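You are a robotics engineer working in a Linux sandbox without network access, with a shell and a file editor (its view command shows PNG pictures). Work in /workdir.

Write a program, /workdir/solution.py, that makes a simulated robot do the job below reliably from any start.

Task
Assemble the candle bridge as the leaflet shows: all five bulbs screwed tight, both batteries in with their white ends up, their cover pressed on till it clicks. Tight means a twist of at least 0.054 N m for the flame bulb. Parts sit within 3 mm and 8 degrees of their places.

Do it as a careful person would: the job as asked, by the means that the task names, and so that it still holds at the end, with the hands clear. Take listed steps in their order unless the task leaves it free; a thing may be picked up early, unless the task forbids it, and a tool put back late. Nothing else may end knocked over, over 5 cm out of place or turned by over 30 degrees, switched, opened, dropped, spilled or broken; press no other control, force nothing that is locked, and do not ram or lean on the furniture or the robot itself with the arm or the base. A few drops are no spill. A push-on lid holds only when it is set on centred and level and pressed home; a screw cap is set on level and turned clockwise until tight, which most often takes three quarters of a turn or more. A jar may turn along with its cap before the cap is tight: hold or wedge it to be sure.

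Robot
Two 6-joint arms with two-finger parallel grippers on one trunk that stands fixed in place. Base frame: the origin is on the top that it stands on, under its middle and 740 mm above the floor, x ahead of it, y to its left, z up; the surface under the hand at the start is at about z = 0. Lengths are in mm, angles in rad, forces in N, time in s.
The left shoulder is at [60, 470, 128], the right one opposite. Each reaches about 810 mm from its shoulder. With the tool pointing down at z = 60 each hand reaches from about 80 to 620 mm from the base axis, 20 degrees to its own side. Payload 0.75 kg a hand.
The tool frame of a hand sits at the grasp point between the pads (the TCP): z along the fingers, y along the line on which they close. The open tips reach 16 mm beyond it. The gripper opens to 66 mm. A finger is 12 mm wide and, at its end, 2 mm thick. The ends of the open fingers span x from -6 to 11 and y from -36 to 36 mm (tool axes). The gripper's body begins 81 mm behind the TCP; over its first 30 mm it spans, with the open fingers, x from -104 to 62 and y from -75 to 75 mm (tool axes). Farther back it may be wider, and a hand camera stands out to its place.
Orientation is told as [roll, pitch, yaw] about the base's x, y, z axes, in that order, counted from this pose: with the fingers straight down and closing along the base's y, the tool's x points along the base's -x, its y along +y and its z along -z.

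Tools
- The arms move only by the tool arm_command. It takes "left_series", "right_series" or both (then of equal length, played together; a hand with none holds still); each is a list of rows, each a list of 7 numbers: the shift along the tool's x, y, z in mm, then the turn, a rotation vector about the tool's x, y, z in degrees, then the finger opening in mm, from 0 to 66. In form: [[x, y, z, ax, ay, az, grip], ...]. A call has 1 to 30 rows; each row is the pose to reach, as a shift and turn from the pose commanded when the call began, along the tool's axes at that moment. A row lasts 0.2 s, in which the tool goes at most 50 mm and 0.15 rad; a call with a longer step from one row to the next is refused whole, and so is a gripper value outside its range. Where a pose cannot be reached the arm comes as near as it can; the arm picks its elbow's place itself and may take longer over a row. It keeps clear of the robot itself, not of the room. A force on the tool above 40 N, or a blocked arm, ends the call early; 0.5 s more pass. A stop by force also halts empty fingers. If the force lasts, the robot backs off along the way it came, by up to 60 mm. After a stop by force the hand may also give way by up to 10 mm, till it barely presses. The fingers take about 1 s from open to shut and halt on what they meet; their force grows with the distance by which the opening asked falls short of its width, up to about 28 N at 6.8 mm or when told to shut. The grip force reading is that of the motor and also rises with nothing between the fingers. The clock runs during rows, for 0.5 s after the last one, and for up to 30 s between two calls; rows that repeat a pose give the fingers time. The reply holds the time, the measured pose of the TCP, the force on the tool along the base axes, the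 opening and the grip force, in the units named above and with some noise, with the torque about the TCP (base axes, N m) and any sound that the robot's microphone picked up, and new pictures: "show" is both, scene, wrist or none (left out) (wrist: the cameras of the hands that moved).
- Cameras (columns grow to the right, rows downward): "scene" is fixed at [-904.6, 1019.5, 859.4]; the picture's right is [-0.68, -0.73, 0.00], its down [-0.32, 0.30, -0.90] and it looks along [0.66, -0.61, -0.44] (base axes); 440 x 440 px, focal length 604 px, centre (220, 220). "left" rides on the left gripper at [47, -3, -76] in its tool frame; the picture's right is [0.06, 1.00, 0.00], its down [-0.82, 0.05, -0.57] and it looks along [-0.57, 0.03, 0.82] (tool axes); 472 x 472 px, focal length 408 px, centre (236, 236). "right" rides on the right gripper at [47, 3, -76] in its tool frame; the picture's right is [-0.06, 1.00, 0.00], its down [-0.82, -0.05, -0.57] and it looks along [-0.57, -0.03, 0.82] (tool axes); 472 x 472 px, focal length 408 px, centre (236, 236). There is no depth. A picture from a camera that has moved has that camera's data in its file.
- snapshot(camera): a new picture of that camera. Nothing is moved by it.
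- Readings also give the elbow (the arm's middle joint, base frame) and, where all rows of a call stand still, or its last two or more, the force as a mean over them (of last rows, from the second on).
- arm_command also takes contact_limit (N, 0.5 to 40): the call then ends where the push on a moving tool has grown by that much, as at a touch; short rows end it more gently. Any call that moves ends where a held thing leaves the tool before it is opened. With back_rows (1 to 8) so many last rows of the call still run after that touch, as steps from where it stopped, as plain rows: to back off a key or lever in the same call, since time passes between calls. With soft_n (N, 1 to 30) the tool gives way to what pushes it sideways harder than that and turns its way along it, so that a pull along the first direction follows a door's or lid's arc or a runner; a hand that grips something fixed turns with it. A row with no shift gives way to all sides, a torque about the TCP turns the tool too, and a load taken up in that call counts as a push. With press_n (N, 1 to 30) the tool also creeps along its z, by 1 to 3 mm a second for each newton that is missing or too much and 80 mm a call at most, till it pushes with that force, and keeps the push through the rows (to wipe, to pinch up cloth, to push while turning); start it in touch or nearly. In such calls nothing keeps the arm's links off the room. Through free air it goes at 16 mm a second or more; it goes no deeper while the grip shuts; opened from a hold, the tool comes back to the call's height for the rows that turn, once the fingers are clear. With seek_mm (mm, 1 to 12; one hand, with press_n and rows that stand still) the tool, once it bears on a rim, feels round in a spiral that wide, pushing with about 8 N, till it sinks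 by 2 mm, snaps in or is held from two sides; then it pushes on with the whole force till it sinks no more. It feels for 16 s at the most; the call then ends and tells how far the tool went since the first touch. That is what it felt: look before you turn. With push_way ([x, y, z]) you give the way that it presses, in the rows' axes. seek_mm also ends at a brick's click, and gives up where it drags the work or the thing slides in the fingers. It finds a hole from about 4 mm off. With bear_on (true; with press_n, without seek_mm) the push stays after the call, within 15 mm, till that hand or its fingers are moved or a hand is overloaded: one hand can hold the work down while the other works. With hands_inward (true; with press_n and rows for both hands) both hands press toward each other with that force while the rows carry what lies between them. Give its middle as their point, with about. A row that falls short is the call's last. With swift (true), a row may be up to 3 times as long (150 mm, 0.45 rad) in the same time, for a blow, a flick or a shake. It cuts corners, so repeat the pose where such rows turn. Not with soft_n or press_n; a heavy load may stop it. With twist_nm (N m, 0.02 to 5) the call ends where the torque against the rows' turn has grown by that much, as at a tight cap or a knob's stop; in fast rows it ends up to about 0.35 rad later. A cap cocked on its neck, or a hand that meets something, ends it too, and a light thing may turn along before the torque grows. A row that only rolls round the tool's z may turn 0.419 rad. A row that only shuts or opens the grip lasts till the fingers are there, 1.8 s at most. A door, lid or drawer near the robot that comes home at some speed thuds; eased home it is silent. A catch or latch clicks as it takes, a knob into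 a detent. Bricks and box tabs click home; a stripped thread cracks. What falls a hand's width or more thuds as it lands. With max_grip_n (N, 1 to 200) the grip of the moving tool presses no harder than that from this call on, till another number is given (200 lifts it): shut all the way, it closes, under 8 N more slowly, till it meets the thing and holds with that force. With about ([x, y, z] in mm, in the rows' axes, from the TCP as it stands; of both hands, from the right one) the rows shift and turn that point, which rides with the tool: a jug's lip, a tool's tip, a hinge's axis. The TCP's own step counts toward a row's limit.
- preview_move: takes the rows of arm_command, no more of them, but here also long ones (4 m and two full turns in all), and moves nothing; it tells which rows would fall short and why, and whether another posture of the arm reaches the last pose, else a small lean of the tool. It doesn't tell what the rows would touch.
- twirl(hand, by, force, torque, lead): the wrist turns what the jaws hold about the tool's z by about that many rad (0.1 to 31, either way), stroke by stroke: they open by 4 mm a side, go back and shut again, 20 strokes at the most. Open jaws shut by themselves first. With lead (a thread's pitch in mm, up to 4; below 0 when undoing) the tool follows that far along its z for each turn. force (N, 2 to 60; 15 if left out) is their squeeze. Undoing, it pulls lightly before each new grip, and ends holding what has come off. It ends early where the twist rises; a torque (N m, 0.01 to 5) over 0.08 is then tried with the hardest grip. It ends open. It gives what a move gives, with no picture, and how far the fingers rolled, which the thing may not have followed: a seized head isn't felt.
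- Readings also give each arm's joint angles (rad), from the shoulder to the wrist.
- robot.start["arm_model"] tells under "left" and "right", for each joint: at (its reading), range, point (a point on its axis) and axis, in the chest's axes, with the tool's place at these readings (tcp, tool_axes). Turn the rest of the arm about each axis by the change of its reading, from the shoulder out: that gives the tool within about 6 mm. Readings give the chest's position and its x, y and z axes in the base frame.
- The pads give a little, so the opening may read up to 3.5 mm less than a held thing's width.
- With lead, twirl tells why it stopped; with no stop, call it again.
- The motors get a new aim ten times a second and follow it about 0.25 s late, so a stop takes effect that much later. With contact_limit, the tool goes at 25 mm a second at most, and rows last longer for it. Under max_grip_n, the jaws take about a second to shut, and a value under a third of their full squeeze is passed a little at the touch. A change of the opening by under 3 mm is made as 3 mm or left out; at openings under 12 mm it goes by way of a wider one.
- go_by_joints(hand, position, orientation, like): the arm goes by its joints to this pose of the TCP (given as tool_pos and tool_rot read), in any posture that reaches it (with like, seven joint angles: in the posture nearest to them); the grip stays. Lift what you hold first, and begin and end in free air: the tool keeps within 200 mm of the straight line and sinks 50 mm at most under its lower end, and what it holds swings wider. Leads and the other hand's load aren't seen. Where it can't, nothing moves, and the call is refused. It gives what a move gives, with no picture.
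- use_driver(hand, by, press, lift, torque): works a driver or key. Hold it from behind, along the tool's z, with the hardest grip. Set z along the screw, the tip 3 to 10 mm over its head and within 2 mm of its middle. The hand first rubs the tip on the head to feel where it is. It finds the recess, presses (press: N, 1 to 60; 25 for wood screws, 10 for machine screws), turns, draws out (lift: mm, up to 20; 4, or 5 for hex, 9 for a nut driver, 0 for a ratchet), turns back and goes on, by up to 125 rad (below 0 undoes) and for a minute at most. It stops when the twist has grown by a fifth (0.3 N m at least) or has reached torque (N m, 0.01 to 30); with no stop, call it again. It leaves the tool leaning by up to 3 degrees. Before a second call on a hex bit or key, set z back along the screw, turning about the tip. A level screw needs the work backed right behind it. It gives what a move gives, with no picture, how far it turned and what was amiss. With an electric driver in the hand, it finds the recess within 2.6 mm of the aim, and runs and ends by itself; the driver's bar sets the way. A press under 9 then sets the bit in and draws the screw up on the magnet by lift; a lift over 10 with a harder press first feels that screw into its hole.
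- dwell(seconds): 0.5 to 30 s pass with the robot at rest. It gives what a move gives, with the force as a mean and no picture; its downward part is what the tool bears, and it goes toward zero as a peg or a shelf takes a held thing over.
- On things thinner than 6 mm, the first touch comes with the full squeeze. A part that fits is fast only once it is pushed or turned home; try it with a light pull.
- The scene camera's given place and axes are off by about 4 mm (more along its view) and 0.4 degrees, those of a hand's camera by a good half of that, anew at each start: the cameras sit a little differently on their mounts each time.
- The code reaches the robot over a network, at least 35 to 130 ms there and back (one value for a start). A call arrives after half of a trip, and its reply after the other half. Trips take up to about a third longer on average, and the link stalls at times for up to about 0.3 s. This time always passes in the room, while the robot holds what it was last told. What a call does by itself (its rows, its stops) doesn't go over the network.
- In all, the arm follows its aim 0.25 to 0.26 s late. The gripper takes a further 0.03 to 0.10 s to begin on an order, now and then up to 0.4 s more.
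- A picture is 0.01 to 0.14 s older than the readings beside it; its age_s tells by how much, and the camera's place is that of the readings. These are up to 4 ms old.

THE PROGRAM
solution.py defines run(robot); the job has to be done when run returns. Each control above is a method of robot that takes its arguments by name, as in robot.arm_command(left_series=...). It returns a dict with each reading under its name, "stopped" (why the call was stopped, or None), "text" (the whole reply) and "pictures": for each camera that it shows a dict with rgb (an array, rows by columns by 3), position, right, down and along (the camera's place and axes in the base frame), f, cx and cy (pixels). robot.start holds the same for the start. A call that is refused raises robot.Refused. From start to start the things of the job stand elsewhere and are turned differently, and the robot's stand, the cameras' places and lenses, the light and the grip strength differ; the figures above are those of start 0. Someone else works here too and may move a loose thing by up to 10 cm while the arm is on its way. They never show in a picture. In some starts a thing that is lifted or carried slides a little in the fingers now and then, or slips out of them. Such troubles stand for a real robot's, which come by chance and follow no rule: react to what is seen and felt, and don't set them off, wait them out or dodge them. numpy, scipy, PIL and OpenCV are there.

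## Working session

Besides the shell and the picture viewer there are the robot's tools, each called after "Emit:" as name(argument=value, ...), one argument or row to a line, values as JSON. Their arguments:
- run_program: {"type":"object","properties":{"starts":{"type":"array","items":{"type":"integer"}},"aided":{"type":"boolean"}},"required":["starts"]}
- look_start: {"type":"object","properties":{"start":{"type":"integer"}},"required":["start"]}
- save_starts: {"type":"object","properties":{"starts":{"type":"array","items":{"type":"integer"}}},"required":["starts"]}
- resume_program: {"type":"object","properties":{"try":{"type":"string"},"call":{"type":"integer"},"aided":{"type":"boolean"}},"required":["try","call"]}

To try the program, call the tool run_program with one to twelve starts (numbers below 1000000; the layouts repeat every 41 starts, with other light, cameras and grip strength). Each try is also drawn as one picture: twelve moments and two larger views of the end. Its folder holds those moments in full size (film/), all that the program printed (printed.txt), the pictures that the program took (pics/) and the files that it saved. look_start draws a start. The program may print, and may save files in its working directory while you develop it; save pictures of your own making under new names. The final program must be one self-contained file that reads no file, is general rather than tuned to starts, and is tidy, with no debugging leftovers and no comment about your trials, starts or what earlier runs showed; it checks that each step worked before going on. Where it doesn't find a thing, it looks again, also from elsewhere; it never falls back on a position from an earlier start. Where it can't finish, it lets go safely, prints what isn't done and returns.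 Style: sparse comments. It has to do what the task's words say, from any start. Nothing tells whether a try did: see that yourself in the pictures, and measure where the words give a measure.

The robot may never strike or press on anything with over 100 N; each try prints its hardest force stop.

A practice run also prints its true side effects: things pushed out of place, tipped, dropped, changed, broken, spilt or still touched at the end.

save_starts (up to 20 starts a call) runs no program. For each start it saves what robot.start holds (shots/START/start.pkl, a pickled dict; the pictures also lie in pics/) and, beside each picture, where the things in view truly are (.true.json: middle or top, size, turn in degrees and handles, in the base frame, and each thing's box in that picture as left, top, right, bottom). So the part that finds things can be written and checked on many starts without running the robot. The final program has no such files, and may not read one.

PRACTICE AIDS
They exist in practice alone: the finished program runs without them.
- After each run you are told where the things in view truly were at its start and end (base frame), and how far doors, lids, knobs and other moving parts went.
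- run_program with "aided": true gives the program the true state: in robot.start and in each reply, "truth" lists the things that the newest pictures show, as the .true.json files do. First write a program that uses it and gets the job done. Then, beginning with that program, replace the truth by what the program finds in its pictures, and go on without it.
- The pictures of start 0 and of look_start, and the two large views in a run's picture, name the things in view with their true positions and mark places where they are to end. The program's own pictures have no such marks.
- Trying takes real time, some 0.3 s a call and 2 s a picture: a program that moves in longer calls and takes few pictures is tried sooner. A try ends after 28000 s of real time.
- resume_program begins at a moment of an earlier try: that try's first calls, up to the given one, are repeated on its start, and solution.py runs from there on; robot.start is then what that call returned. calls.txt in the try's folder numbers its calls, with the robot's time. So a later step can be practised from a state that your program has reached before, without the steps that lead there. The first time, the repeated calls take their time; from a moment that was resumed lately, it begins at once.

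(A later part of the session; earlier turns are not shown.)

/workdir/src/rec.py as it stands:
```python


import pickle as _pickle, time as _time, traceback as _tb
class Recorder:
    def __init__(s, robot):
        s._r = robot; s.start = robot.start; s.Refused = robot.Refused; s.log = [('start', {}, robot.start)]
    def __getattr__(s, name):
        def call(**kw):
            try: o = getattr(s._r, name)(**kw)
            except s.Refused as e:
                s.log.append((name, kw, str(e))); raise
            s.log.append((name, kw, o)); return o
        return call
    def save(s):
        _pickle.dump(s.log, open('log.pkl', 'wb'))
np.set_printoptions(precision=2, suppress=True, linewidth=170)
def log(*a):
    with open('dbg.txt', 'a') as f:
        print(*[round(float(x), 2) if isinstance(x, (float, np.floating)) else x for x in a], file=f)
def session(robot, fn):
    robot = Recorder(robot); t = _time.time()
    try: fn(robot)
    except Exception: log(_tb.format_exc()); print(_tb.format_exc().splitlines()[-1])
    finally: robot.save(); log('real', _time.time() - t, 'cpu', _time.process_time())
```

View /workdir/v/a.png

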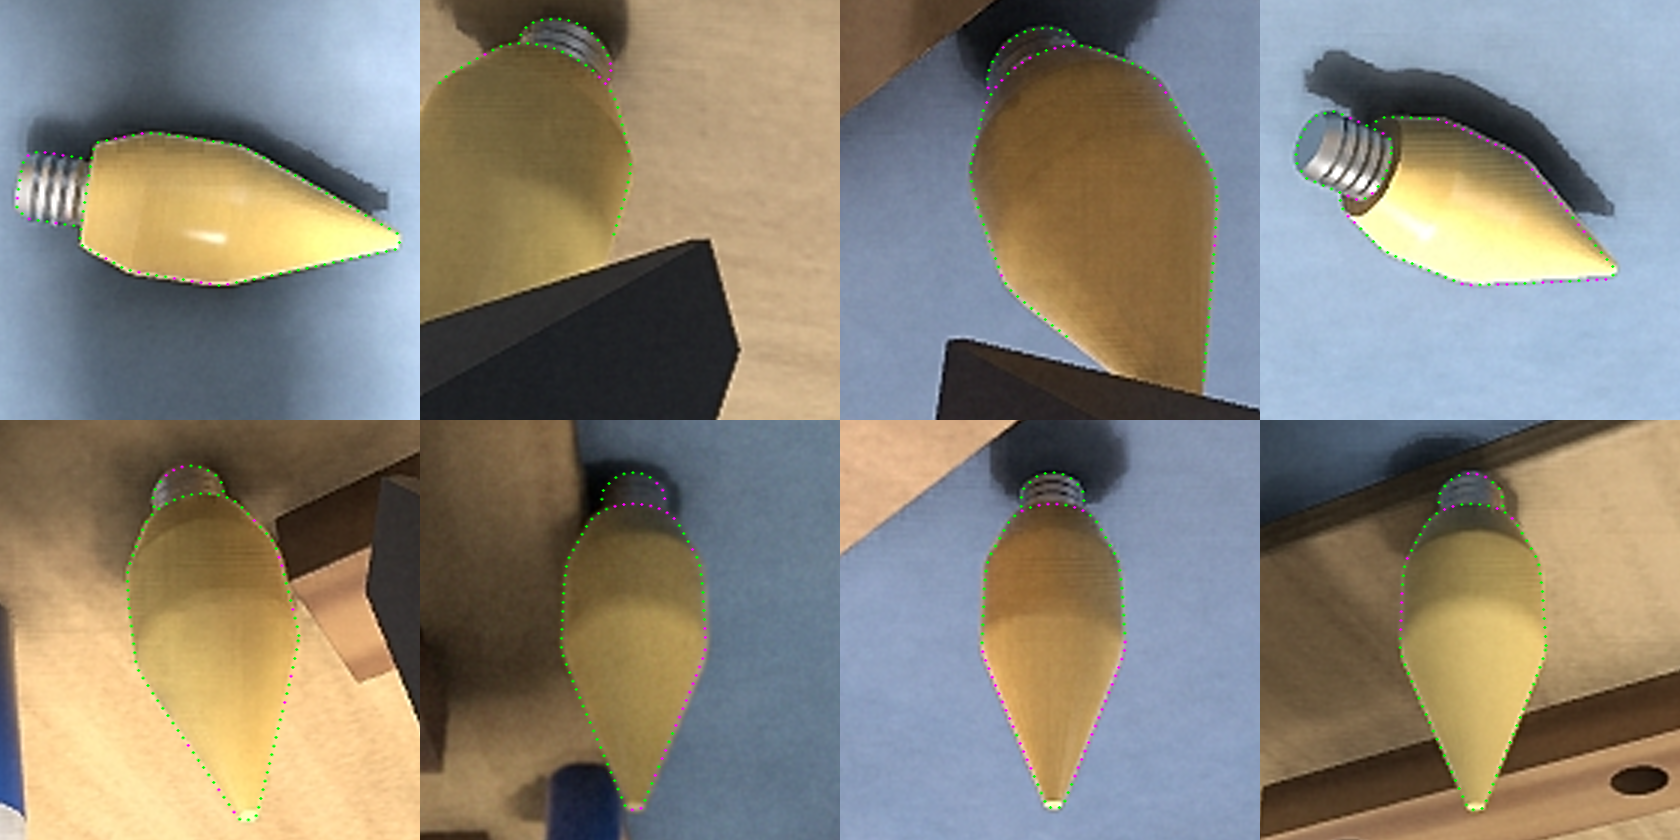

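```bash
cd /workdir && ls -la . src && cat build.sh && cat src/a_base.py src/b_shapes.py
```

```text
.:
total 344
drwxr-xr-x  9 agent agent  4096 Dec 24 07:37 .
drwxr-xr-x 22 root  root   4096 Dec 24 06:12 ..
drwxr-xr-x  2 agent agent  4096 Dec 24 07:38 __pycache__
-rw-r--r--  1 agent agent  2570 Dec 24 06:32 ba0.py
-rw-r--r--  1 agent agent  6919 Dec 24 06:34 ba1.pkl
-rw-r--r--  1 agent agent  3733 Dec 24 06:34 ba1.py
-rwxr-xr-x  1 agent agent   160 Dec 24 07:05 build.sh
-rw-r--r--  1 agent agent 29464 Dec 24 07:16 cal0.pkl
-rw-r--r--  1 agent agent  1497 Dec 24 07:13 cal0.py
-rw-r--r--  1 agent agent  2011 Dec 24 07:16 cal1.py
-rw-r--r--  1 agent agent  4693 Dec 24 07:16 cal1_base.pkl
-rw-r--r--  1 agent agent  4693 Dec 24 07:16 cal1_both.pkl
-rw-r--r--  1 agent agent  4693 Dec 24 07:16 cal1_flex.pkl
-rw-r--r--  1 agent agent  4693 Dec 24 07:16 cal1_plain.pkl
-rw-r--r--  1 agent agent  1830 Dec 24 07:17 cal2.py
-rw-r--r--  1 agent agent  4693 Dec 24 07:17 cal2_base.pkl
-rw-r--r--  1 agent agent  4693 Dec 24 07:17 cal2_both.pkl
-rw-r--r--  1 agent agent  4693 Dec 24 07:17 cal2_flex.pkl
-rw-r--r--  1 agent agent  4693 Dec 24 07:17 cal2_plain.pkl
-rw-r--r--  1 agent agent 40439 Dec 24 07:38 core.py
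-rw-r--r--  1 agent agent  2883 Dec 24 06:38 dev.py
-rw-r--r--  1 agent agent 40041 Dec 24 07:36 ds.pkl
-rw-r--r--  1 agent agent  2981 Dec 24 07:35 ds.py
-rw-r--r--  1 agent agent   862 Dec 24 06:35 err0.py
-rw-r--r--  1 agent agent  2533 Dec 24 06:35 err1.py
-rw-r--r--  1 agent agent  1569 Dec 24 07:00 fr.py
-rw-r--r--  1 agent agent  3533 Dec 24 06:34 hull.py
-rw-r--r--  1 agent agent  1598 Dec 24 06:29 kin.py
-rw-r--r--  1 agent agent   449 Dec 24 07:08 ld.py
-rw-r--r--  1 agent agent  3320 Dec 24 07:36 modelfit.py
-rw-r--r--  1 agent agent   833 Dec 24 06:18 montage.py
drwxr-xr-x  2 agent agent  4096 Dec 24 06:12 pics
-rw-r--r--  1 agent agent   850 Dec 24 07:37 pm.pkl
drwxr-xr-x 26 agent agent  4096 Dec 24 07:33 runs
drwxr-xr-x 47 agent agent  4096 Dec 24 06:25 shots
-rw-r--r--  1 agent agent 42495 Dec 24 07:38 solution.py
drwxr-xr-x  2 agent agent  4096 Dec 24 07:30 src
drwxr-xr-x  3 agent agent  4096 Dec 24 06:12 start0
-rw-r--r--  1 agent agent  1098 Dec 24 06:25 stats.py
-rw-r--r--  1 agent agent  1058 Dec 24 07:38 t.py
drwxr-xr-x  2 agent agent  4096 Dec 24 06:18 v
-rw-r--r--  1 agent agent  1052 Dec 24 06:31 vis0.py

src:
total 76
drwxr-xr-x 2 agent agent  4096 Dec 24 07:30 .
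drwxr-xr-x 9 agent agent  4096 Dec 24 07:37 ..
-rw-r--r-- 1 agent agent  4361 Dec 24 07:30 a_base.py
-rw-r--r-- 1 agent agent  5272 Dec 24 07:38 b_shapes.py
-rw-r--r-- 1 agent agent 12440 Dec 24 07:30 c_vision.py
-rw-r--r-- 1 agent agent  7765 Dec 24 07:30 d_arm.py
-rw-r--r-- 1 agent agent  5792 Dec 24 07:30 e_world.py
-rw-r--r-- 1 agent agent  4809 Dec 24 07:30 f_survey.py
-rw-r--r-- 1 agent agent  1018 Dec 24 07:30 rec.py
-rw-r--r-- 1 agent agent  1038 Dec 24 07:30 x_close.py
-rw-r--r-- 1 agent agent  2182 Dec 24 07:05 x_collect.py
#!/bin/bash
# usage: build.sh tail.py
cd /workdir; cat src/[a-h]_*.py > core.py; cat core.py src/rec.py src/$1 > solution.py; python3 -m py_compile solution.py
"""Assemble the candle bridge: batteries, cover, collars, sleeves, bulbs.

Lengths are in mm and angles in rad. A pose is a 4x4 matrix.
"""
import functools
import itertools

import cv2
import numpy as np
from scipy.optimize import least_squares
from scipy.spatial import ConvexHull
from scipy.spatial.transform import Rotation

PI = np.pi
DEG = PI / 180
UP = np.array([0., 0., 1.])
EX = np.array([1., 0., 0.])


class Trouble(Exception):
    """A step did not go as planned."""


# ---------------------------------------------------------------- geometry

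def rot(v):
    return cv2.Rodrigues(np.asarray(v, float))[0]


def rotvec(R):
    return Rotation.from_matrix(R).as_rotvec()


def rz(a):
    c, s = np.cos(a), np.sin(a)
    return np.array([[c, -s, 0], [s, c, 0], [0, 0, 1]])


def ry(a):
    c, s = np.cos(a), np.sin(a)
    return np.array([[c, 0, s], [0, 1, 0], [-s, 0, c]])


def pose(p=(0, 0, 0), R=None):
    T = np.eye(4)
    T[:3, 3] = p
    if R is not None:
        T[:3, :3] = R
    return T


def inv(T):
    return pose(-T[:3, :3].T @ T[:3, 3], T[:3, :3].T)


def apply(T, P):
    return np.asarray(P, float) @ T[:3, :3].T + T[:3, 3]


def shifted(T, d):
    return pose(T[:3, 3] + d, T[:3, :3])


def raised(T, dz):
    return shifted(T, dz * UP)


def norm(v):
    return np.linalg.norm(v, axis=-1)


def unit(v):
    return np.asarray(v) / max(norm(v), 1e-9)


def wrap(a):
    return (a + PI) % (2 * PI) - PI


def heading(v):
    return np.arctan2(v[1], v[0])


def angle(a, b):
    return np.arccos(np.clip(np.dot(a, b), -1, 1))


def swing(a, b):
    """The smallest rotation that takes direction a to b."""
    axis = np.cross(a, b)
    return rot((unit(axis) if norm(axis) > 1e-6 else EX) * angle(a, b))


def hand_turn(yaw, tilt=0., roll=0.):
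    """Fingers down, the camera facing along yaw; a tilt above 0 makes it look more downward."""
    return rz(yaw) @ ry(tilt) @ rot(roll * EX) @ np.diag([-1., 1, -1])


# -------------------------------------------------------------- kinematics

UPPER, FORE, HAND = np.array([59.55, 300.]), 300., 199.75
LIMITS = np.array([[-3.0, 3.0], [-1.2, 1.15], [.42, 2.75], [-2.0, 2.0], [.22, 2.15], [-2.98, 2.98]])


class Chain:
    """Nominal kinematics of one arm."""

    def __init__(self, side):
        self.sign = -1. if side == 'left' else 1.
        self.shoulder = np.array([60., -470 * self.sign, 128.])

    def forward(self, q):
        s = self.sign
        waist = rz(s * q[0])
        fore = waist @ ry(q[1] + q[2])
        R = fore @ rz(s * q[3]) @ ry(q[4]) @ rz(s * q[5])
        elbow = self.shoulder + waist @ ry(q[1]) @ [UPPER[0], 0, UPPER[1]]
        return pose(elbow + FORE * fore[:, 2] + HAND * R[:, 2], R)

    def inverse(self, T, near=None):
        """Joint angles with the elbow up, or None where the pose is out of reach."""
        s = self.sign
        w = T[:3, 3] - HAND * T[:3, 2] - self.shoulder
        d, upper = norm(w), norm(UPPER)
        c = (d * d - upper ** 2 - FORE ** 2) / (2 * upper * FORE)
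        if abs(c) > 1:
            return None
        bend, lean = np.arccos(c), np.arctan2(*UPPER)
        q2 = np.arctan2(norm(w[:2]), w[2]) - np.arctan2(FORE * np.sin(bend), upper + FORE * c) - lean
        W = (rz(heading(w)) @ ry(q2 + bend + lean)).T @ T[:3, :3]
        q = np.array([s * heading(w), q2, bend + lean, s * np.arctan2(W[1, 2], W[0, 2]),
                      np.arccos(np.clip(W[2, 2], -1, 1)), s * np.arctan2(W[2, 1], -W[2, 0])])
        if near is not None:
            q[5] = near[5] + wrap(q[5] - near[5])
        return q

    def jacobian(self, q):
        T = self.forward(q)
        return np.array([difference(self.forward(q + d), T) for d in np.eye(6) * 1e-4]).T * 1e4


def difference(A, B):
    """Shift and rotation vector from pose B to pose A."""
    return np.r_[A[:3, 3] - B[:3, 3], rotvec(A[:3, :3] @ B[:3, :3].T)]


def loads(q):
    """Measures of the weight that shoulder and elbow bear."""
    fore = np.sin(q[1] + q[2])
    return (UPPER @ [np.cos(q[1]), np.sin(q[1])] + FORE * fore) / 400, fore


def lead(q, way):
    """How far the command must be ahead of the joints to move them this way against sag and friction."""
    load = loads(q)[0]
    sag = np.array([0, .15 - 1.25 * load, -.37, 0, 0, 0])
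    friction = np.array([.14, .35 + .63 * load, .36, .13, .15, .14])
    return (sag + way * friction) * DEG
# ------------------------------------------------------------------ shapes
# A body is a list of convex solids (points, colour), in the order in which they are painted.

def ring(r, z, x=0., y=0., n=32):
    a = np.arange(n) * 2 * PI / n
    return np.c_[x + r * np.cos(a), y + r * np.sin(a), np.full(n, z)]


def lathe(profile, x=0., y=0.):
    return np.vstack([ring(r, z, x, y) for r, z in profile])


def box(xs, ys, zs):
    return np.array(list(itertools.product(xs, ys, zs)), float)


def block(xs, ys, zs, r=2.5):
    """A box with rounded edges."""
    corners = box(xs, ys, zs)
    out = np.sign(corners - corners.mean(0))
    ways = [unit(w) for w in itertools.product((0, 1), repeat=3) if any(w)]
    return np.vstack([corners + out * r * (w - 1) for w in ways])


def stadium(half, r, zs, y=0.):
    return np.vstack([ring(r, z, s * (half - r), y) for z in zs for s in (-1, 1)])


def moved(T, body):
    return [(apply(T, P), colour) for P, colour in body]


class Part:
    """A kind of loose part. Its frame is at its middle, with z along its axis."""

    def __init__(self, name, radius, length, solids, bore=0., mark=None):
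        self.name, self.radius, self.length = name, radius, length
        self.solids, self.bore, self.mark = solids, bore, mark

    def body(self, eye):
        body = sorted(self.solids, key=lambda s: -max(s[0][:, 2].min() - eye[2], eye[2] - s[0][:, 2].max()))
        if self.bore and abs(eye[2]) > self.length / 2:
            body.append((ring(self.bore, np.sign(eye[2]) * self.length / 2), 'hole'))
        return body


BATTERY = Part('battery', 7., 50.5, [(lathe([(6.95, -25), (6.95, 10.7)]), 'blue'), (lathe([(7, 10.7), (7, 23.7)]), 'white')], mark='blue')
COVER = Part('cover', 15., 28.4, [(stadium(27.7, 15.05, (-14.2, 14.2)), 'dark')], mark='dark')
COLLAR = Part('collar', 19.6, 12.8, [(lathe([(18, -6.4), (19.45, -4.4), (19.45, -1.5)]), 'green'),
                                     (lathe([(19.65, -1.5), (19.65, 1.5)]), 'orange'),
                                     (lathe([(19.45, 1.5), (19.45, 4.4), (18, 6.4)]), 'green')], 8.25, 'green')
SLEEVE = Part('sleeve', 11., 48., [(lathe([(11.05, -24), (11.05, 24)]), 'white')], 8.27, 'white')
def make_bulb(m):
    return Part('bulb', 9.5, 51., [(lathe([(m['f0'], m['fz0']), (m['f1'], m['fz0'] + 1.5), (m['f1'], m['fz1'])]), 'metal'),
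                           (lathe([(m['g0'], m['fz1']), (m['g1'], m['h1']), (m['g2'], m['h2']), (m['g4'], m['h4']), (m['g5'], m['h5']), (m['g7'], m['fz2'])]), 'yellow')], mark='yellow')
PM = dict(f0=3.9, f1=4.6, fz0=-25.5, fz1=-16.5, g0=5.5, g1=8.3, h1=-11, g2=9.5, h2=-6, g4=9.5, h4=0, g5=7, h5=9, g7=1, fz2=25.5)
BULB = make_bulb(PM)

POST_X, POST_Y, HOLDER_Y, WELL_X = 56. * np.arange(-2, 3), 30., -36., 13.5
STEP_TOP = 66. - 18 * abs(np.arange(-2, 3))
POST_TOP = STEP_TOP + 62
PLATE = [(block((-140, 140), (-60, 60), (2, 16)), 'red'), (box((40, 110), (-46, -26), [16.1]), 'white')]
HOLDER = [(stadium(27, 14.5, (16, 42), HOLDER_Y), 'dark'), (stadium(24.35, 11.65, (42, 50), HOLDER_Y), 'dark')]
WELLS = [(ring(7.5, 50, s * WELL_X, HOLDER_Y), 'hole') for s in (-1, 1)]
COLUMNS = [[(block((x - 27.8, x + 27.8), (4, 56), (16, low)), 'red'),
            (lathe([(7.7, low), (7.7, top - 11)], x, POST_Y), 'post'),
            (lathe([(7.8, top - 11), (7.8, top - 2.2), (6.5, top)], x, POST_Y), 'brass'),
            (ring(4.8, top, x, POST_Y), 'hole')] for x, low, top in zip(POST_X, STEP_TOP, POST_TOP)]


def bridge_body(eye):
    columns = [s for k in np.argsort(-abs(POST_X - eye[0])) for s in COLUMNS[k]]
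    holder = HOLDER + WELLS
    return PLATE + (columns + holder if eye[1] < 0 else holder + columns)


BOARD_X, BOARD_Y, BOARD_TOP = 149.5, 129.7, 8.
SLAB = (box((-BOARD_X, BOARD_X), (-BOARD_Y, BOARD_Y), (0, BOARD_TOP)), 'wood')
PEGS = [(lathe([(6.6, 8), (6.6, 22)], x, y), 'rack') for x, y in ((70, 75), (70, 20), (70, -35), (70, -90), (-10, 65))]
RACKS = [(box(*sides), 'rack') for sides in (((51, 79), (26, 104), (8, 24)), ((-23, 3), (17, 103), (8, 20)),
                                             ((-93, -67), (-43, 103), (8, 20)))]
LEAFLET = [(np.vstack([box((0, 193), (-210.5, 210.5), [0]), box((168, 193), (-210.5, 210.5), [265])]), 'white')]
TRUNK = [(lathe([(52, 0), (52, 60), (40, 330)]), 'dark')] + [(lathe([(62, 0), (62, 190)], 60, y), 'dark') for y in (-470, 470)]

TIP, PAD_X = 15.4, 3.
FINGER = np.vstack([box((-1.3, 8.7), (0, 1.65), [TIP]), box((-23.3, 20.7), (6.05, 29.5), [-46])])
KNUCKLE = box((-25, 24), (6.05, 42), (-46, -81))
PALM = [box((-104, 62), (-75, 75), (-81, -235)), box((30, 68), (-24, 24), (-64, -81))]


def pair(points, width):
    return [(points + [0, width / 2, 0]) * [1, s, 1] for s in (-1, 1)]


def fingers_body(width):
    return [(P, 'finger') for P in pair(FINGER, width)]


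def surface(body, spacing):
    """Points spread over the outside of a body."""
    points = []
    for P, _ in body:
        for corners in P[ConvexHull(P, qhull_options='QJ').simplices]:
            n = int(norm(corners - np.roll(corners, 1, 0)).max() / spacing) + 1
            a, b = np.nonzero(np.tri(n + 1))
            points.append(np.c_[n - a, a - b, b] @ corners / n)
    points = np.vstack(points)
    return points[np.unique(np.round(points / spacing), axis=0, return_index=True)[1]]
```

```bash
cd /workdir && cat src/c_vision.py
```

```text
# ------------------------------------------------------------------ vision

#PALETTE
PALETTE = [
    ('table', (-.13, .14, 4.9), (.05, .05, .5), (0, 0, 0)),
    ('wood', (.22, -.33, 5.), (.05, .07, .5), (0, 0, 0)),
    ('rack', (.34, -.4, 4.6), (.05, .07, .5), (0, 0, 0)),
    ('red', (1.2, .08, 4.8), (.45, .08, .6), (0, 0, 0)),
    ('red', (.5, .06, 5.3), (.2, .05, .3), (0, 0, 0)),
    ('white', (.02, .0, 5.2), (.06, .06, .3), (0, 0, 0)),
    ('green', (-.5, -.28, 4.6), (.2, .1, .5), (0, 0, 0)),
    ('orange', (.45, -1., 4.8), (.15, .3, .5), (0, 0, 0)),
    ('blue', (-.6, .6, 4.6), (.25, .15, .5), (0, 0, 0)),
    ('yellow', (.23, -.62, 5.), (.06, .14, .4), (0, 0, 0)),
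    ('brass', (.35, -.8, 4.7), (.15, .25, .5), (0, 0, 0)),
    ('dark', (.0, .07, 4.), (.07, .07, .35), (0, 0, 0)),
    ('post', (.05, -.1, 3.8), (.2, .12, .35), (0, 0, 0)),
    ('metal', (.05, -.05, 4.5), (.15, .15, .5), (0, 0, 0)),
    ('finger', (.03, -.03, 3.5), (.1, .1, .35), (0, 0, 0)),
]
#END
COLOURS = sorted({row[0] for row in PALETTE})


class Picture:
    """A picture from a hand's camera, with the likelihood of each colour at each pixel."""

    def __init__(self, arm, data):
        self.arm, self.q, self.width = arm, arm.q.copy(), arm.width
        self.rgb = np.asarray(data['rgb'], np.float32)
        self.size, self.f = len(self.rgb), float(data['f'])
        self.centre = np.array([data['cx'], data['cy']], float) - .5
        logs = np.log(cv2.GaussianBlur(self.rgb, (0, 0), .9) + 6)
        self.tone = np.dstack([logs[..., 0] - logs[..., 1], logs[..., 2] - logs[..., 1], logs.max(2)])
        tone = self.tone.reshape(-1, 3)
        odds = {name: 0 for name in COLOURS}
        for name, mean, spread, skew in PALETTE:
            L = np.diag(spread) + np.array([[0, 0, 0], [skew[0], 0, 0], [skew[1], skew[2], 0]])
            d = (tone - np.float32(mean)) @ np.linalg.inv(L).T.astype(np.float32)
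            odds[name] += (1 + np.einsum('ij,ij->i', d, d) / 8) ** -5.5 / np.float32(np.prod(spread))
        best = np.max(list(odds.values()), axis=0)
        self.odds = {name: np.uint8(255 * v / best + .5).reshape(self.size, -1) for name, v in odds.items()}
        hand = fingers_body(self.width) + [(P, 'finger') for P in pair(KNUCKLE, self.width)]
        self.hidden = self.mask(moved(inv(arm.mount), hand), 4 if arm.calibrated else 12)

    @property
    def camera(self):
        return self.arm.tool_at(self.q) @ self.arm.mount

    def like(self, name):
        return self.odds[name] / np.float32(255)

    def project(self, X):
        return X[..., :2] / X[..., 2:] * self.f + self.centre

    def sees(self, P):
        """The pixels of these points, and which of them are in view."""
        X = apply(inv(self.camera), P)
        uv = self.project(np.concatenate([X[..., :2], np.maximum(X[..., 2:], 1)], -1))
        return uv, ((uv > 0) & (uv < self.size - 1)).all(-1) & ~pick(self.hidden, uv)

    def ground(self, uv, z):
        """Where the rays through these pixels meet the level z."""
        camera = self.camera
        uv = (np.asarray(uv, float) - self.centre) / self.f
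        rays = np.concatenate([uv, np.ones_like(uv[..., :1])], -1) @ camera[:3, :3].T
        return camera[:3, 3] + rays * (z - camera[2, 3]) / np.minimum(rays[..., 2:], -.05)

    def paint(self, solids):
        """Label map and outlines of solids that are given in the camera's frame."""
        labels = np.zeros((self.size, self.size), np.uint8)
        outlines = []
        for k, (X, _) in enumerate(solids, 1):
            front = X[:, 2] > 12
            if not front.all():
                A, B = X[front][:, None], X[~front][None]
                X = np.vstack([X[front], (A + (B - A) * (A[..., 2:] - 12) / (A - B)[..., 2:]).reshape(-1, 3)])
            uv = self.project(X)
            if len(uv) < 3 or (uv.max(0) < 0).any() or (uv.min(0) > self.size).any():
                continue
            hull = cv2.convexHull(uv.astype(np.float32), returnPoints=False).ravel()
            cv2.fillConvexPoly(labels, np.int32(np.round(uv[hull] * 16)), k, 8, 4)
            outlines.append((k, uv[hull], X[hull]))
        return labels, outlines

    def mask(self, solids, margin=0):
        area = np.uint8(self.paint(solids)[0] > 0)
        return cv2.dilate(area, np.ones((2 * margin + 1,) * 2, np.uint8)) > 0

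    def contour(self, solids, hidden, step):
        """Visible points of the solids' outlines: place in space, pixel, normal, own and neighbouring label."""
        labels, outlines = self.paint(solids)
        labels[hidden] = 255
        rows = [np.zeros((0, 9))]
        for k, uv, X in outlines:
            d, Y = np.roll(uv, -1, 0) - uv, np.roll(X, -1, 0)
            length = norm(d) + 1e-9
            ends = np.r_[0, np.cumsum(length)]
            at = np.arange(step / 2, ends[-1], step)
            e = np.searchsorted(ends, at) - 1
            s = (at - ends[e]) / length[e]
            u = uv[e] + d[e] * s[:, None]
            seen = ((u > 5) & (u < self.size - 6)).all(1)
            e, s, u = e[seen], s[seen], u[seen]
            n = np.c_[d[e, 1], -d[e, 0]] / length[e, None]
            s = s / Y[e, 2] / (s / Y[e, 2] + (1 - s) / X[e, 2])
            inner, outer, beyond = (pick(labels, u + w * n) for w in (-1.5, 2, 4))
            seen = (inner == k) & (outer < k) & (beyond != 255)
            rows.append(np.c_[X[e] + (Y[e] - X[e]) * s[:, None], u, n, inner, outer][seen])
        rows = np.vstack(rows)
        names = np.array(['any'] + [colour for _, colour in solids])
        own, other = names[rows[:, 7].astype(int)], names[rows[:, 8].astype(int)]
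        keep = own != other
        return rows[keep, :3], rows[keep, 3:5], rows[keep, 5:7], own[keep], other[keep]

    def edges(self, u, n, own, other, reach):
        """How far along each normal the fitting edge lies, and how clear it is."""
        ts = np.arange(-reach - 2, reach + 2.1, .5)
        grid = np.float32(u[:, None] + n[:, None] * ts[:, None])
        side = np.float32(n[:, None, ::-1] * [1.2, -1.2])
        line = sum(sample(self.rgb, grid + w * side) for w in (-1, 0, 1)) / 3
        slope = norm(line[:, 2:] - line[:, :-2])[:, 3:-3]
        contrast = norm(line[:, 7:-1] - line[:, 1:-7]) / (norm(line[:, 4:-4]) + 60)
        inside, outside = np.full((2,) + slope.shape, .7, np.float32)
        for name in set(own) & set(COLOURS):
            like = sample(self.odds[name], grid[own == name]) / 255
            inside[own == name], outside[own == name] = like[:, :-8], 1 - .8 * like[:, 8:]
        for name in set(other) & set(COLOURS):
            outside[other == name] = sample(self.odds[name], grid[other == name])[:, 8:] / 255
        ts = ts[4:-4]
        clear = np.minimum(contrast / .15, 1) * (.25 + .75 * inside) * (.25 + .75 * outside)
        peak = np.zeros(slope.shape, bool)
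        peak[:, 1:-1] = (slope[:, 1:-1] >= slope[:, 2:]) & (slope[:, 1:-1] > slope[:, :-2])
        k = np.clip((peak * clear * np.sqrt(slope) * np.exp(-.5 * (ts / reach) ** 2)).argmax(1), 1, len(ts) - 2)
        i = np.arange(len(k))
        before, top, after = slope[i, k - 1], slope[i, k], slope[i, k + 1]
        shift = ts[k] + np.clip(.25 * (before - after) / np.minimum(before - 2 * top + after, -1e-3), -.5, .5)
        return shift, clear[i, k] * peak[i, k]


def pick(image, uv):
    ij = np.clip(np.round(uv).astype(int), 0, len(image) - 1)
    return image[ij[..., 1], ij[..., 0]]


def sample(image, grid):
    return cv2.remap(image, grid[..., 0], grid[..., 1], cv2.INTER_LINEAR, borderMode=cv2.BORDER_REPLICATE)


def seen_from(camera, body, T):
    """The solids of a body at pose T, in the camera's frame."""
    local = inv(camera) @ T
    return moved(local, body(inv(local)[:3, 3]))


class Fit:
    """The pose at which a body's outlines lie on the edges of some pictures.

    A view is (picture, camera pose, hidden pixels). Spread says how far the pose may be from the prior.
    """

    def __init__(self, body, T, views, spread, reaches=(12, 9, 6, 4, 2.5, 2.5), prior=None, step=3.):
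        prior = T if prior is None else prior
        stiffness = np.diag(1 / np.square(spread))
        for reach in reaches:
            marks = []
            for picture, camera, hidden in views:
                X, u, n, own, other = picture.contour(seen_from(camera, body, T), hidden, step)
                if len(u):
                    shift, clear = picture.edges(u, n, own, other, reach)
                    marks.append((picture, camera, apply(inv(T) @ camera, X), u + n * shift[:, None], n, clear))
            self.pose, self.count, self.score, self.information = T, 0, 0., np.zeros((6, 6))
            if not marks:
                return
            clear = np.concatenate([mark[-1] for mark in marks])
            for _ in range(4):
                r, J = (np.concatenate(v) for v in zip(*[self.errors(T, *mark[:-1]) for mark in marks]))
                weight = clear / (1 + (r / (reach / 4)) ** 2) / max(reach / 4, 1) ** 2
                information = J.T @ (J * weight[:, None])
                d = -np.linalg.solve(information + stiffness, J.T @ (weight * r) + stiffness @ difference(T, prior))
                T = pose(T[:3, 3] + d[:3], rot(d[3:]) @ T[:3, :3])
        self.pose, self.count, self.information = T, len(r), information
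        self.score = np.mean(np.minimum(clear / .3, 1) * np.exp(-.5 * (r / .9) ** 2))

    @staticmethod
    def errors(T, picture, camera, P, u, n):
        arms = P @ T[:3, :3].T
        X = apply(inv(camera), arms + T[:3, 3])
        g = np.c_[n, -(n * X[:, :2]).sum(1) / X[:, 2]] * picture.f / X[:, 2:] @ camera[:3, :3].T
        return ((picture.project(X) - u) * n).sum(1), np.c_[g, np.cross(arms, g)]


def view_of(picture):
    return picture, picture.camera, picture.hidden


def match_bridge(picture, T, turns):
    """Coarse poses of the bridge, best first: for each turn its red outline is slid onto the red pixels."""
    camera, free = picture.camera, ~picture.hidden
    red = (picture.like('red') > .5) & free
    count, blobs, stats, _ = cv2.connectedComponentsWithStats(cv2.morphologyEx(np.uint8(red), cv2.MORPH_CLOSE, np.ones((5, 5))))
    if count < 2 or stats[1:, 4].max() < 4000:
        return []
    red &= np.isin(blobs, 1 + np.flatnonzero(stats[1:, 4] > stats[1:, 4].max() / 4))
    middle = lambda area: picture.ground(np.argwhere(area[::3, ::3])[:, ::-1] * 3, 25).mean(0)
    goal, found = middle(red), []
    for turn in turns:
        guess = pose(goal * [1, 1, 0], rz(turn)) if T is None else pose(T[:3, 3], rz(turn) @ T[:3, :3])
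        for _ in range(4):
            solids = seen_from(camera, bridge_body, guess)
            labels = picture.paint(solids)[0]
            names = np.array(['any'] + [colour for _, colour in solids])
            area = (names == 'red')[labels] & free
            if area.sum() < 500:
                break
            guess = shifted(guess, 1.2 * (goal - middle(area)))
        else:
            marks = sum(picture.like(name)[(names == name)[labels] & free].sum() for name in ('white', 'dark', 'brass'))
            found.append((((area & red).sum() + marks) / (area | red).sum(), guess))
    return [guess for _, guess in sorted(found, key=lambda item: -item[0])]


def find_on_ground(pictures, colour, xs, ys, centres):
    """The pose of the rectangle xs by ys that best covers this colour on the table, among the allowed centres."""
    cell = 5.
    grid = np.dstack(np.meshgrid(np.arange(-100, 850, cell), np.arange(-700, 700, cell), [4.], indexing='ij'))
    total, count = np.zeros((2,) + grid.shape[:2], np.float32)
    for picture in pictures:
        uv, seen = picture.sees(grid)
        total += seen * (pick(picture.like(colour), uv) - .5)
        count += seen
    votes = total / (count + .3)
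    x, y = np.meshgrid(*[np.arange(-260, 261, cell)] * 2, indexing='ij')
    best = (-np.inf, None)
    for yaw in np.arange(-30, 31, 1.5) * DEG:
        u, v = x * np.cos(yaw) + y * np.sin(yaw), y * np.cos(yaw) - x * np.sin(yaw)
        out = np.maximum(np.maximum(xs[0] - u, u - xs[1]), np.maximum(ys[0] - v, v - ys[1]))
        kernel = np.float32(out < 0) - np.float32((out >= 0) & (out < 25) & (u < xs[1]))
        score = np.where(centres(grid), cv2.filter2D(votes, -1, kernel, borderType=cv2.BORDER_CONSTANT), -np.inf)
        if score.max() > best[0]:
            best = (score.max(), pose(grid.reshape(-1, 3)[score.argmax()] * [1, 1, 0], rz(yaw)))
    return best[1]
```

```bash
cd /workdir && cat src/d_arm.py src/e_world.py
```

```text
# ------------------------------------------------------------------ motion

class Arm:
    """One arm, moved in true coordinates through its calibration."""

    def __init__(self, robot, side):
        self.robot, self.side = robot, side
        self.chain = Chain(side)
        self.calibrated = False
        self.tune(np.zeros(15))
        self.opening = 66.
        self.held = None
        self.read(robot.start)
        self.command = self.q + lead(self.q, 0)

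    def tune(self, errors):
        """Set the joints' offsets, the camera's misfit on its mount and the shoulder's shift."""
        s = self.chain.sign
        self.errors, self.offsets, self.base = errors, errors[:6], errors[12:]
        self.mount = pose((47.1, 2.8 * s, -75.9), rz(.0599 * s) @ ry(-.6129) @ rz(PI / 2)) @ pose(errors[6:9], rot(errors[9:12]))

    def read(self, reply):
        self.reply = reply
        q = np.delete(np.array(reply[self.side + '_joint angles'], float), 2)
        T = pose(reply[self.side + '_tool_pos'],
                 Rotation.from_euler('xyz', reply[self.side + '_tool_rot']).as_matrix() @ hand_turn(0))
        weight = np.repeat([.006, 1.], 3)
        A = np.vstack([self.chain.jacobian(q) * weight[:, None], np.eye(6)])
        b = np.r_[difference(T, self.chain.forward(q)) * weight, np.zeros(6)]
        self.q = q + np.linalg.lstsq(A, b, rcond=None)[0]
        self.width = reply[self.side + '_grip_width']
        self.force = np.array(reply[self.side + '_force'], float)

    def tool_at(self, q):
        return shifted(self.chain.forward(q + self.offsets), self.base)

    @property
    def tool(self):
        return self.tool_at(self.q)

    def joints_for(self, T, near=None):
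        q = self.chain.inverse(shifted(T, -self.base), near)
        if q is None:
            return None
        q = q - self.offsets
        return q if ((q >= LIMITS[:, 0]) & (q <= LIMITS[:, 1])).all() else None

    def send(self, commands, **options):
        """Play joint commands as rows; tells whether they all ran."""
        show = options.pop('show', 'none')
        todo = list(commands)
        while todo:
            start = self.chain.forward(self.command)
            rows, last, q = [], start, self.command
            while todo and len(rows) < 30:
                for share in (1, .5, .25, .1, .03):
                    aim = q + (todo[0] - q) * share
                    T = self.chain.forward(aim)
                    step = inv(last) @ T
                    turn = rotvec(step[:3, :3])
                    rolls = norm(turn[:2]) < 1e-6 and norm(step[:3, 3]) < 1e-6
                    if norm(step[:3, 3]) < 47 and norm(turn) < (.41 if rolls else .147):
                        break
                row = inv(start) @ T
                turn = rotvec(row[:3, :3])
                if norm(turn) > 2.6:
                    break
                rows.append([float(v) for v in np.r_[row[:3, 3], turn / DEG, self.opening].round(4)])
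                last, q = T, aim
                if share == 1:
                    todo.pop(0)
            reply = self.robot.arm_command(**{self.side + '_series': rows}, show='none' if todo else show, **options)
            self.read(reply)
            self.command = q
            if reply['stopped']:
                if 'commanded pose is now the measured' in reply['stopped']:
                    self.command = self.q.copy()
                else:
                    self.command = self.q + lead(self.q, 0)
                return False
        return True

    def follow(self, path, free=True, rest=0, **options):
        """Take the joints along a path, one point a row. In free air, what is left over corrects later moves."""
        path = np.array(path)
        ways = np.clip(np.diff(np.vstack([self.q, path]), axis=0) / (.02 * DEG), -1, 1)
        commands = [q + lead(q, way) for q, way in zip(path, ways)]
        preload = self.q + lead(self.q, ways[0])
        if abs(preload - self.command).max() > .3 * DEG:
            commands.insert(0, preload)
        done = self.send(commands + commands[-1:] * rest, **options)
        if done and free:
            self.command = self.command - np.clip(path[-1] - self.q, -.04, .04) * abs(ways[-1])
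        return done

    def line(self, A, B, step=6., near=None):
        """Joint path along a straight line, or None if a part of it is out of reach."""
        d = difference(B, A)
        n = int(max(norm(d[:3]) / step, norm(d[3:]) / min(.12, step / 100))) + 1
        path = [self.q if near is None else near]
        for s in np.arange(1, n + 1) / n:
            path.append(self.joints_for(pose(A[:3, 3] + s * d[:3], rot(s * d[3:]) @ A[:3, :3]), path[-1]))
            if path[-1] is None:
                return None
        return path[1:]

    def move(self, T, step=6., **options):
        path = self.line(self.tool, T, step)
        if path is None:
            raise Trouble('out of reach')
        return self.follow(path, **options)

    def paced(self, points, step=38.):
        """Rows along a chain of joint points, easing in and out."""
        points = np.array([self.q] + list(points))
        poses = [self.chain.forward(q) for q in points]
        gaps = np.array([difference(b, a) for a, b in zip(poses, poses[1:])])
        cost = np.r_[0, np.cumsum(np.maximum(norm(gaps[:, :3]) / step, norm(gaps[:, 3:]) / .138) + 1e-6)]
        n = int(np.ceil(cost[-1] + 1.2))
        pace = np.ones(n)
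        pace[0], pace[-1] = .5, .3
        at = np.cumsum(pace) / pace.sum() * cost[-1]
        return np.array([np.interp(at, cost, column) for column in points.T]).T

    def grip(self, opening, force=None, **options):
        self.opening = float(opening)
        if force:
            options['max_grip_n'] = force
        self.send([self.command] * 2, **options)

    def picture(self):
        data = self.reply.get('pictures', {}).get(self.side)
        if data is None:
            self.read(self.robot.snapshot(camera=self.side))
            data = self.reply['pictures'][self.side]
        return Picture(self, data)


ERRORS = np.r_[np.array([.7, .4, .5, 2.2, 1.4, 3.]) * DEG, 1.4, 1.4, 2.4, np.full(3, .2 * DEG), 3.3, 3., 1.3]


def fit_fingers(pictures):
    """Where the tool lies in the camera's frame, from the outlines of the open fingers."""
    arm = pictures[0].arm
    views = [(picture, arm.mount, np.zeros_like(picture.hidden)) for picture in pictures]
    fit = Fit(lambda eye: fingers_body(pictures[0].width), pose(), views, [2, 2, 2, .002, .002, .002],
              (25, 20, 16, 12, 9, 6, 4, 2.5, 2.5))
    fit.tool = inv(arm.mount) @ fit.pose
    return fit


def calibrate(sightings, fingers):
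    """Tune the arms so that their sightings of the bridge agree. Gives the bridge's pose and the worst misfit."""
    arms = list(fingers)
    middle = pose((0, 0, 50))
    scale = np.array([.3, .3, .4, .0015, .0015, .0015])
    weights = {arm: np.linalg.cholesky(fit.information * (fit.score > .6) / 20 + 1e-9 * np.eye(6)).T
               for arm, fit in fingers.items()}

    def misfit(z):
        for arm, errors in zip(arms, z[3:].reshape(-1, 15)):
            arm.tune(errors * ERRORS)
        bridge = pose((z[0], z[1], 0), rz(z[2])) @ middle
        return np.concatenate([difference(picture.camera @ seen @ middle, bridge) / scale for picture, seen in sightings]
                              + [weights[arm] @ difference(arm.mount @ fingers[arm].tool, pose()) for arm in arms] + [z[3:]])

    first = sightings[0][0].camera @ sightings[0][1]
    z = np.concatenate([first[:2, 3], [heading(first[:, 0])]] + [arm.errors / ERRORS for arm in arms])
    z = least_squares(misfit, z, loss='soft_l1', f_scale=3).x
    return pose((z[0], z[1], 0), rz(z[2])), abs(misfit(z)[:6 * len(sightings)]).max()


# ------------------------------------------------------------------- world

@functools.cache
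def part_points(part):
    return surface(part.solids, 2.5)


@functools.cache
def bridge_points():
    return np.vstack([surface(PLATE[:1] + [column[0] for column in COLUMNS], 5.),
                      surface(HOLDER + [s for column in COLUMNS for s in column[1:3]], 3.)])


class Thing:
    """A part and where it was last seen."""

    def __init__(self, part, T):
        self.part, self.pose = part, T
        self.failures = 0

    @property
    def at(self):
        return self.pose[:3, 3]


class World:
    """What is known of the table."""

    def __init__(self):
        self.bridge = self.leaflet = None
        self.boards, self.things, self.seated = [], [], {}
        unknown = [(box((400, 420), (-300, 300), (0, 60)), 'white'), (box((520, 540), (-300, 300), (60, 265)), 'white')]
        self.fixed = np.vstack([surface(TRUNK, 12.), surface([(np.vstack([P for P, _ in unknown]), 'white')], 15.)])

    def furnish(self, boards, leaflet):
        self.boards, self.leaflet = boards, leaflet
        self.fixed = np.vstack([surface(TRUNK, 12.), apply(leaflet, surface(LEAFLET, 9.))]
                               + [apply(T, surface(body, 3.)) for T, body in boards])

    def floor(self, P, margin=0.):
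        level = np.zeros(np.shape(P)[:-1])
        for T, _ in self.boards:
            level[(abs(apply(inv(T), P)[..., :2]) < [BOARD_X + margin, BOARD_Y + margin]).all(-1)] = BOARD_TOP
        return level

    def obstacles(self, without=None, bridge=True):
        clouds = [self.fixed] + [apply(thing.pose, part_points(thing.part)) for thing in self.things if thing is not without]
        if bridge and self.bridge is not None:
            clouds.append(apply(self.bridge, bridge_points()))
            clouds += [apply(self.bridge @ T, part_points(slot.part)) for slot, T in self.seated.items() if slot is not without]
        return np.vstack(clouds)


class Gauge:
    """Measures how near the hand, with what it holds, comes to the obstacles and to the floor."""

    def __init__(self, world, cloud, opening, load=()):
        solids = pair(FINGER, opening) + pair(KNUCKLE, opening) + PALM + list(load)
        self.world, self.cloud = world, cloud
        self.corners = np.vstack(solids)
        faces = [np.vstack([ConvexHull(P).equations, np.c_[np.eye(3), -P.max(0)], np.c_[-np.eye(3), P.min(0)]]) for P in solids]
        self.solids = [(P.mean(0), norm(P - P.mean(0)).max() + 40, np.unique(E.round(4), axis=0)) for P, E in zip(solids, faces)]

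    def gap(self, T):
        local = (self.cloud - T[:3, 3]) @ T[:3, :3]
        local = local[np.einsum('ij,ij->i', local, local) < 310 ** 2]
        gap = 40.
        for centre, radius, faces in self.solids:
            near = local[norm(local - centre) < radius]
            if len(near):
                gap = min(gap, (near @ faces[:, :3].T + faces[:, 3]).max(1).min())
        return gap

    def height(self, T):
        P = apply(T, self.corners)
        return (P[:, 2] - self.world.floor(P, 2.5)).min()

    def room(self, T):
        return min(self.gap(T), self.height(T))


def plan_route(arm, goal, gauge):
    """Joint points from where the arm is to the goal, over or round the obstacles."""
    ends = [arm.tool, arm.tool_at(goal)]
    rooms = [gauge.room(T) for T in ends]

    def lifted(q, level, pull):
        T = arm.tool_at(q)
        inward = unit((arm.chain.shoulder - T[:3, 3]) * [1, 1, 0])
        return arm.joints_for(shifted(T, UP * max(level - T[2, 3], 0) + pull * inward), q)

    def worst(points):
        least = np.inf
            for s in np.linspace(0, 1, int(abs(b - a).max() / .04) + 2)[1:]:
                T = arm.tool_at(a + (b - a) * s)
                need = min([22.] + [room - 1 + .25 * norm(T[:3, 3] - end[:3, 3]) for room, end in zip(rooms, ends)])
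                least = min(least, gauge.room(T) - need)
                if least < best[0]:
                    return least
        return least

    best = (-np.inf, None)
    low = min(T[2, 3] for T in ends)
    for rise, pull in sorted(itertools.product((0, 40, 80, 120, 170, 220), (0, 50, 120, -70)), key=lambda w: w[0] + 1.5 * abs(w[1])):
        tops = [lifted(q, low + rise, pull) for q in (arm.q, goal)]
        if all(q is not None for q in tops):
            steps = [lifted(q, min(low + rise, T[2, 3] + 30), 0) for q, T in zip((arm.q, goal), ends)]
            points = [q for q in (arm.q, steps[0], tops[0], tops[1], steps[1], goal) if q is not None]
            slack = worst(points)
            if slack > best[0]:
                best = (slack, points)
            if slack >= 0:
                break
    if best[0] < -12:
        raise Trouble('no free way for the arm')
    return [a + (b - a) * s for a, b in zip(best[1], best[1][1:]) for s in np.arange(1, 7) / 6]


def plan_view(arm, gauge, target, distance, yaw=0., tilt=0., roll=0., margin=20.):
    """Joints for the free view of the target that is nearest to the one wished for; yaw counts from the arm's own way."""
    radial = heading(np.asarray(target) - arm.chain.shoulder)
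    changes = itertools.product((0, .3, -.3, .6, -.6, 1, -1, 1.5, -1.5, 2.2, -2.2), (0, -.15, .15, -.3, .3, -.5, .5, -.8), (0, 25, -25, 55, -55, 95, -95, 150))
    for turn, lean, back in sorted(changes, key=lambda c: abs(c[0]) + 2.5 * abs(c[1]) + abs(c[2]) / 70):
        R = hand_turn(radial + yaw + turn, tilt + lean, roll)
        T = pose(target - R @ (arm.mount[:3, 2] * (distance + back) + arm.mount[:3, 3]), R)
        q = arm.joints_for(T)
        if q is not None and distance + back > 125 and -.6 < tilt + lean < .9 and gauge.room(T) >= margin:
            return q
    raise Trouble('no free view')
```

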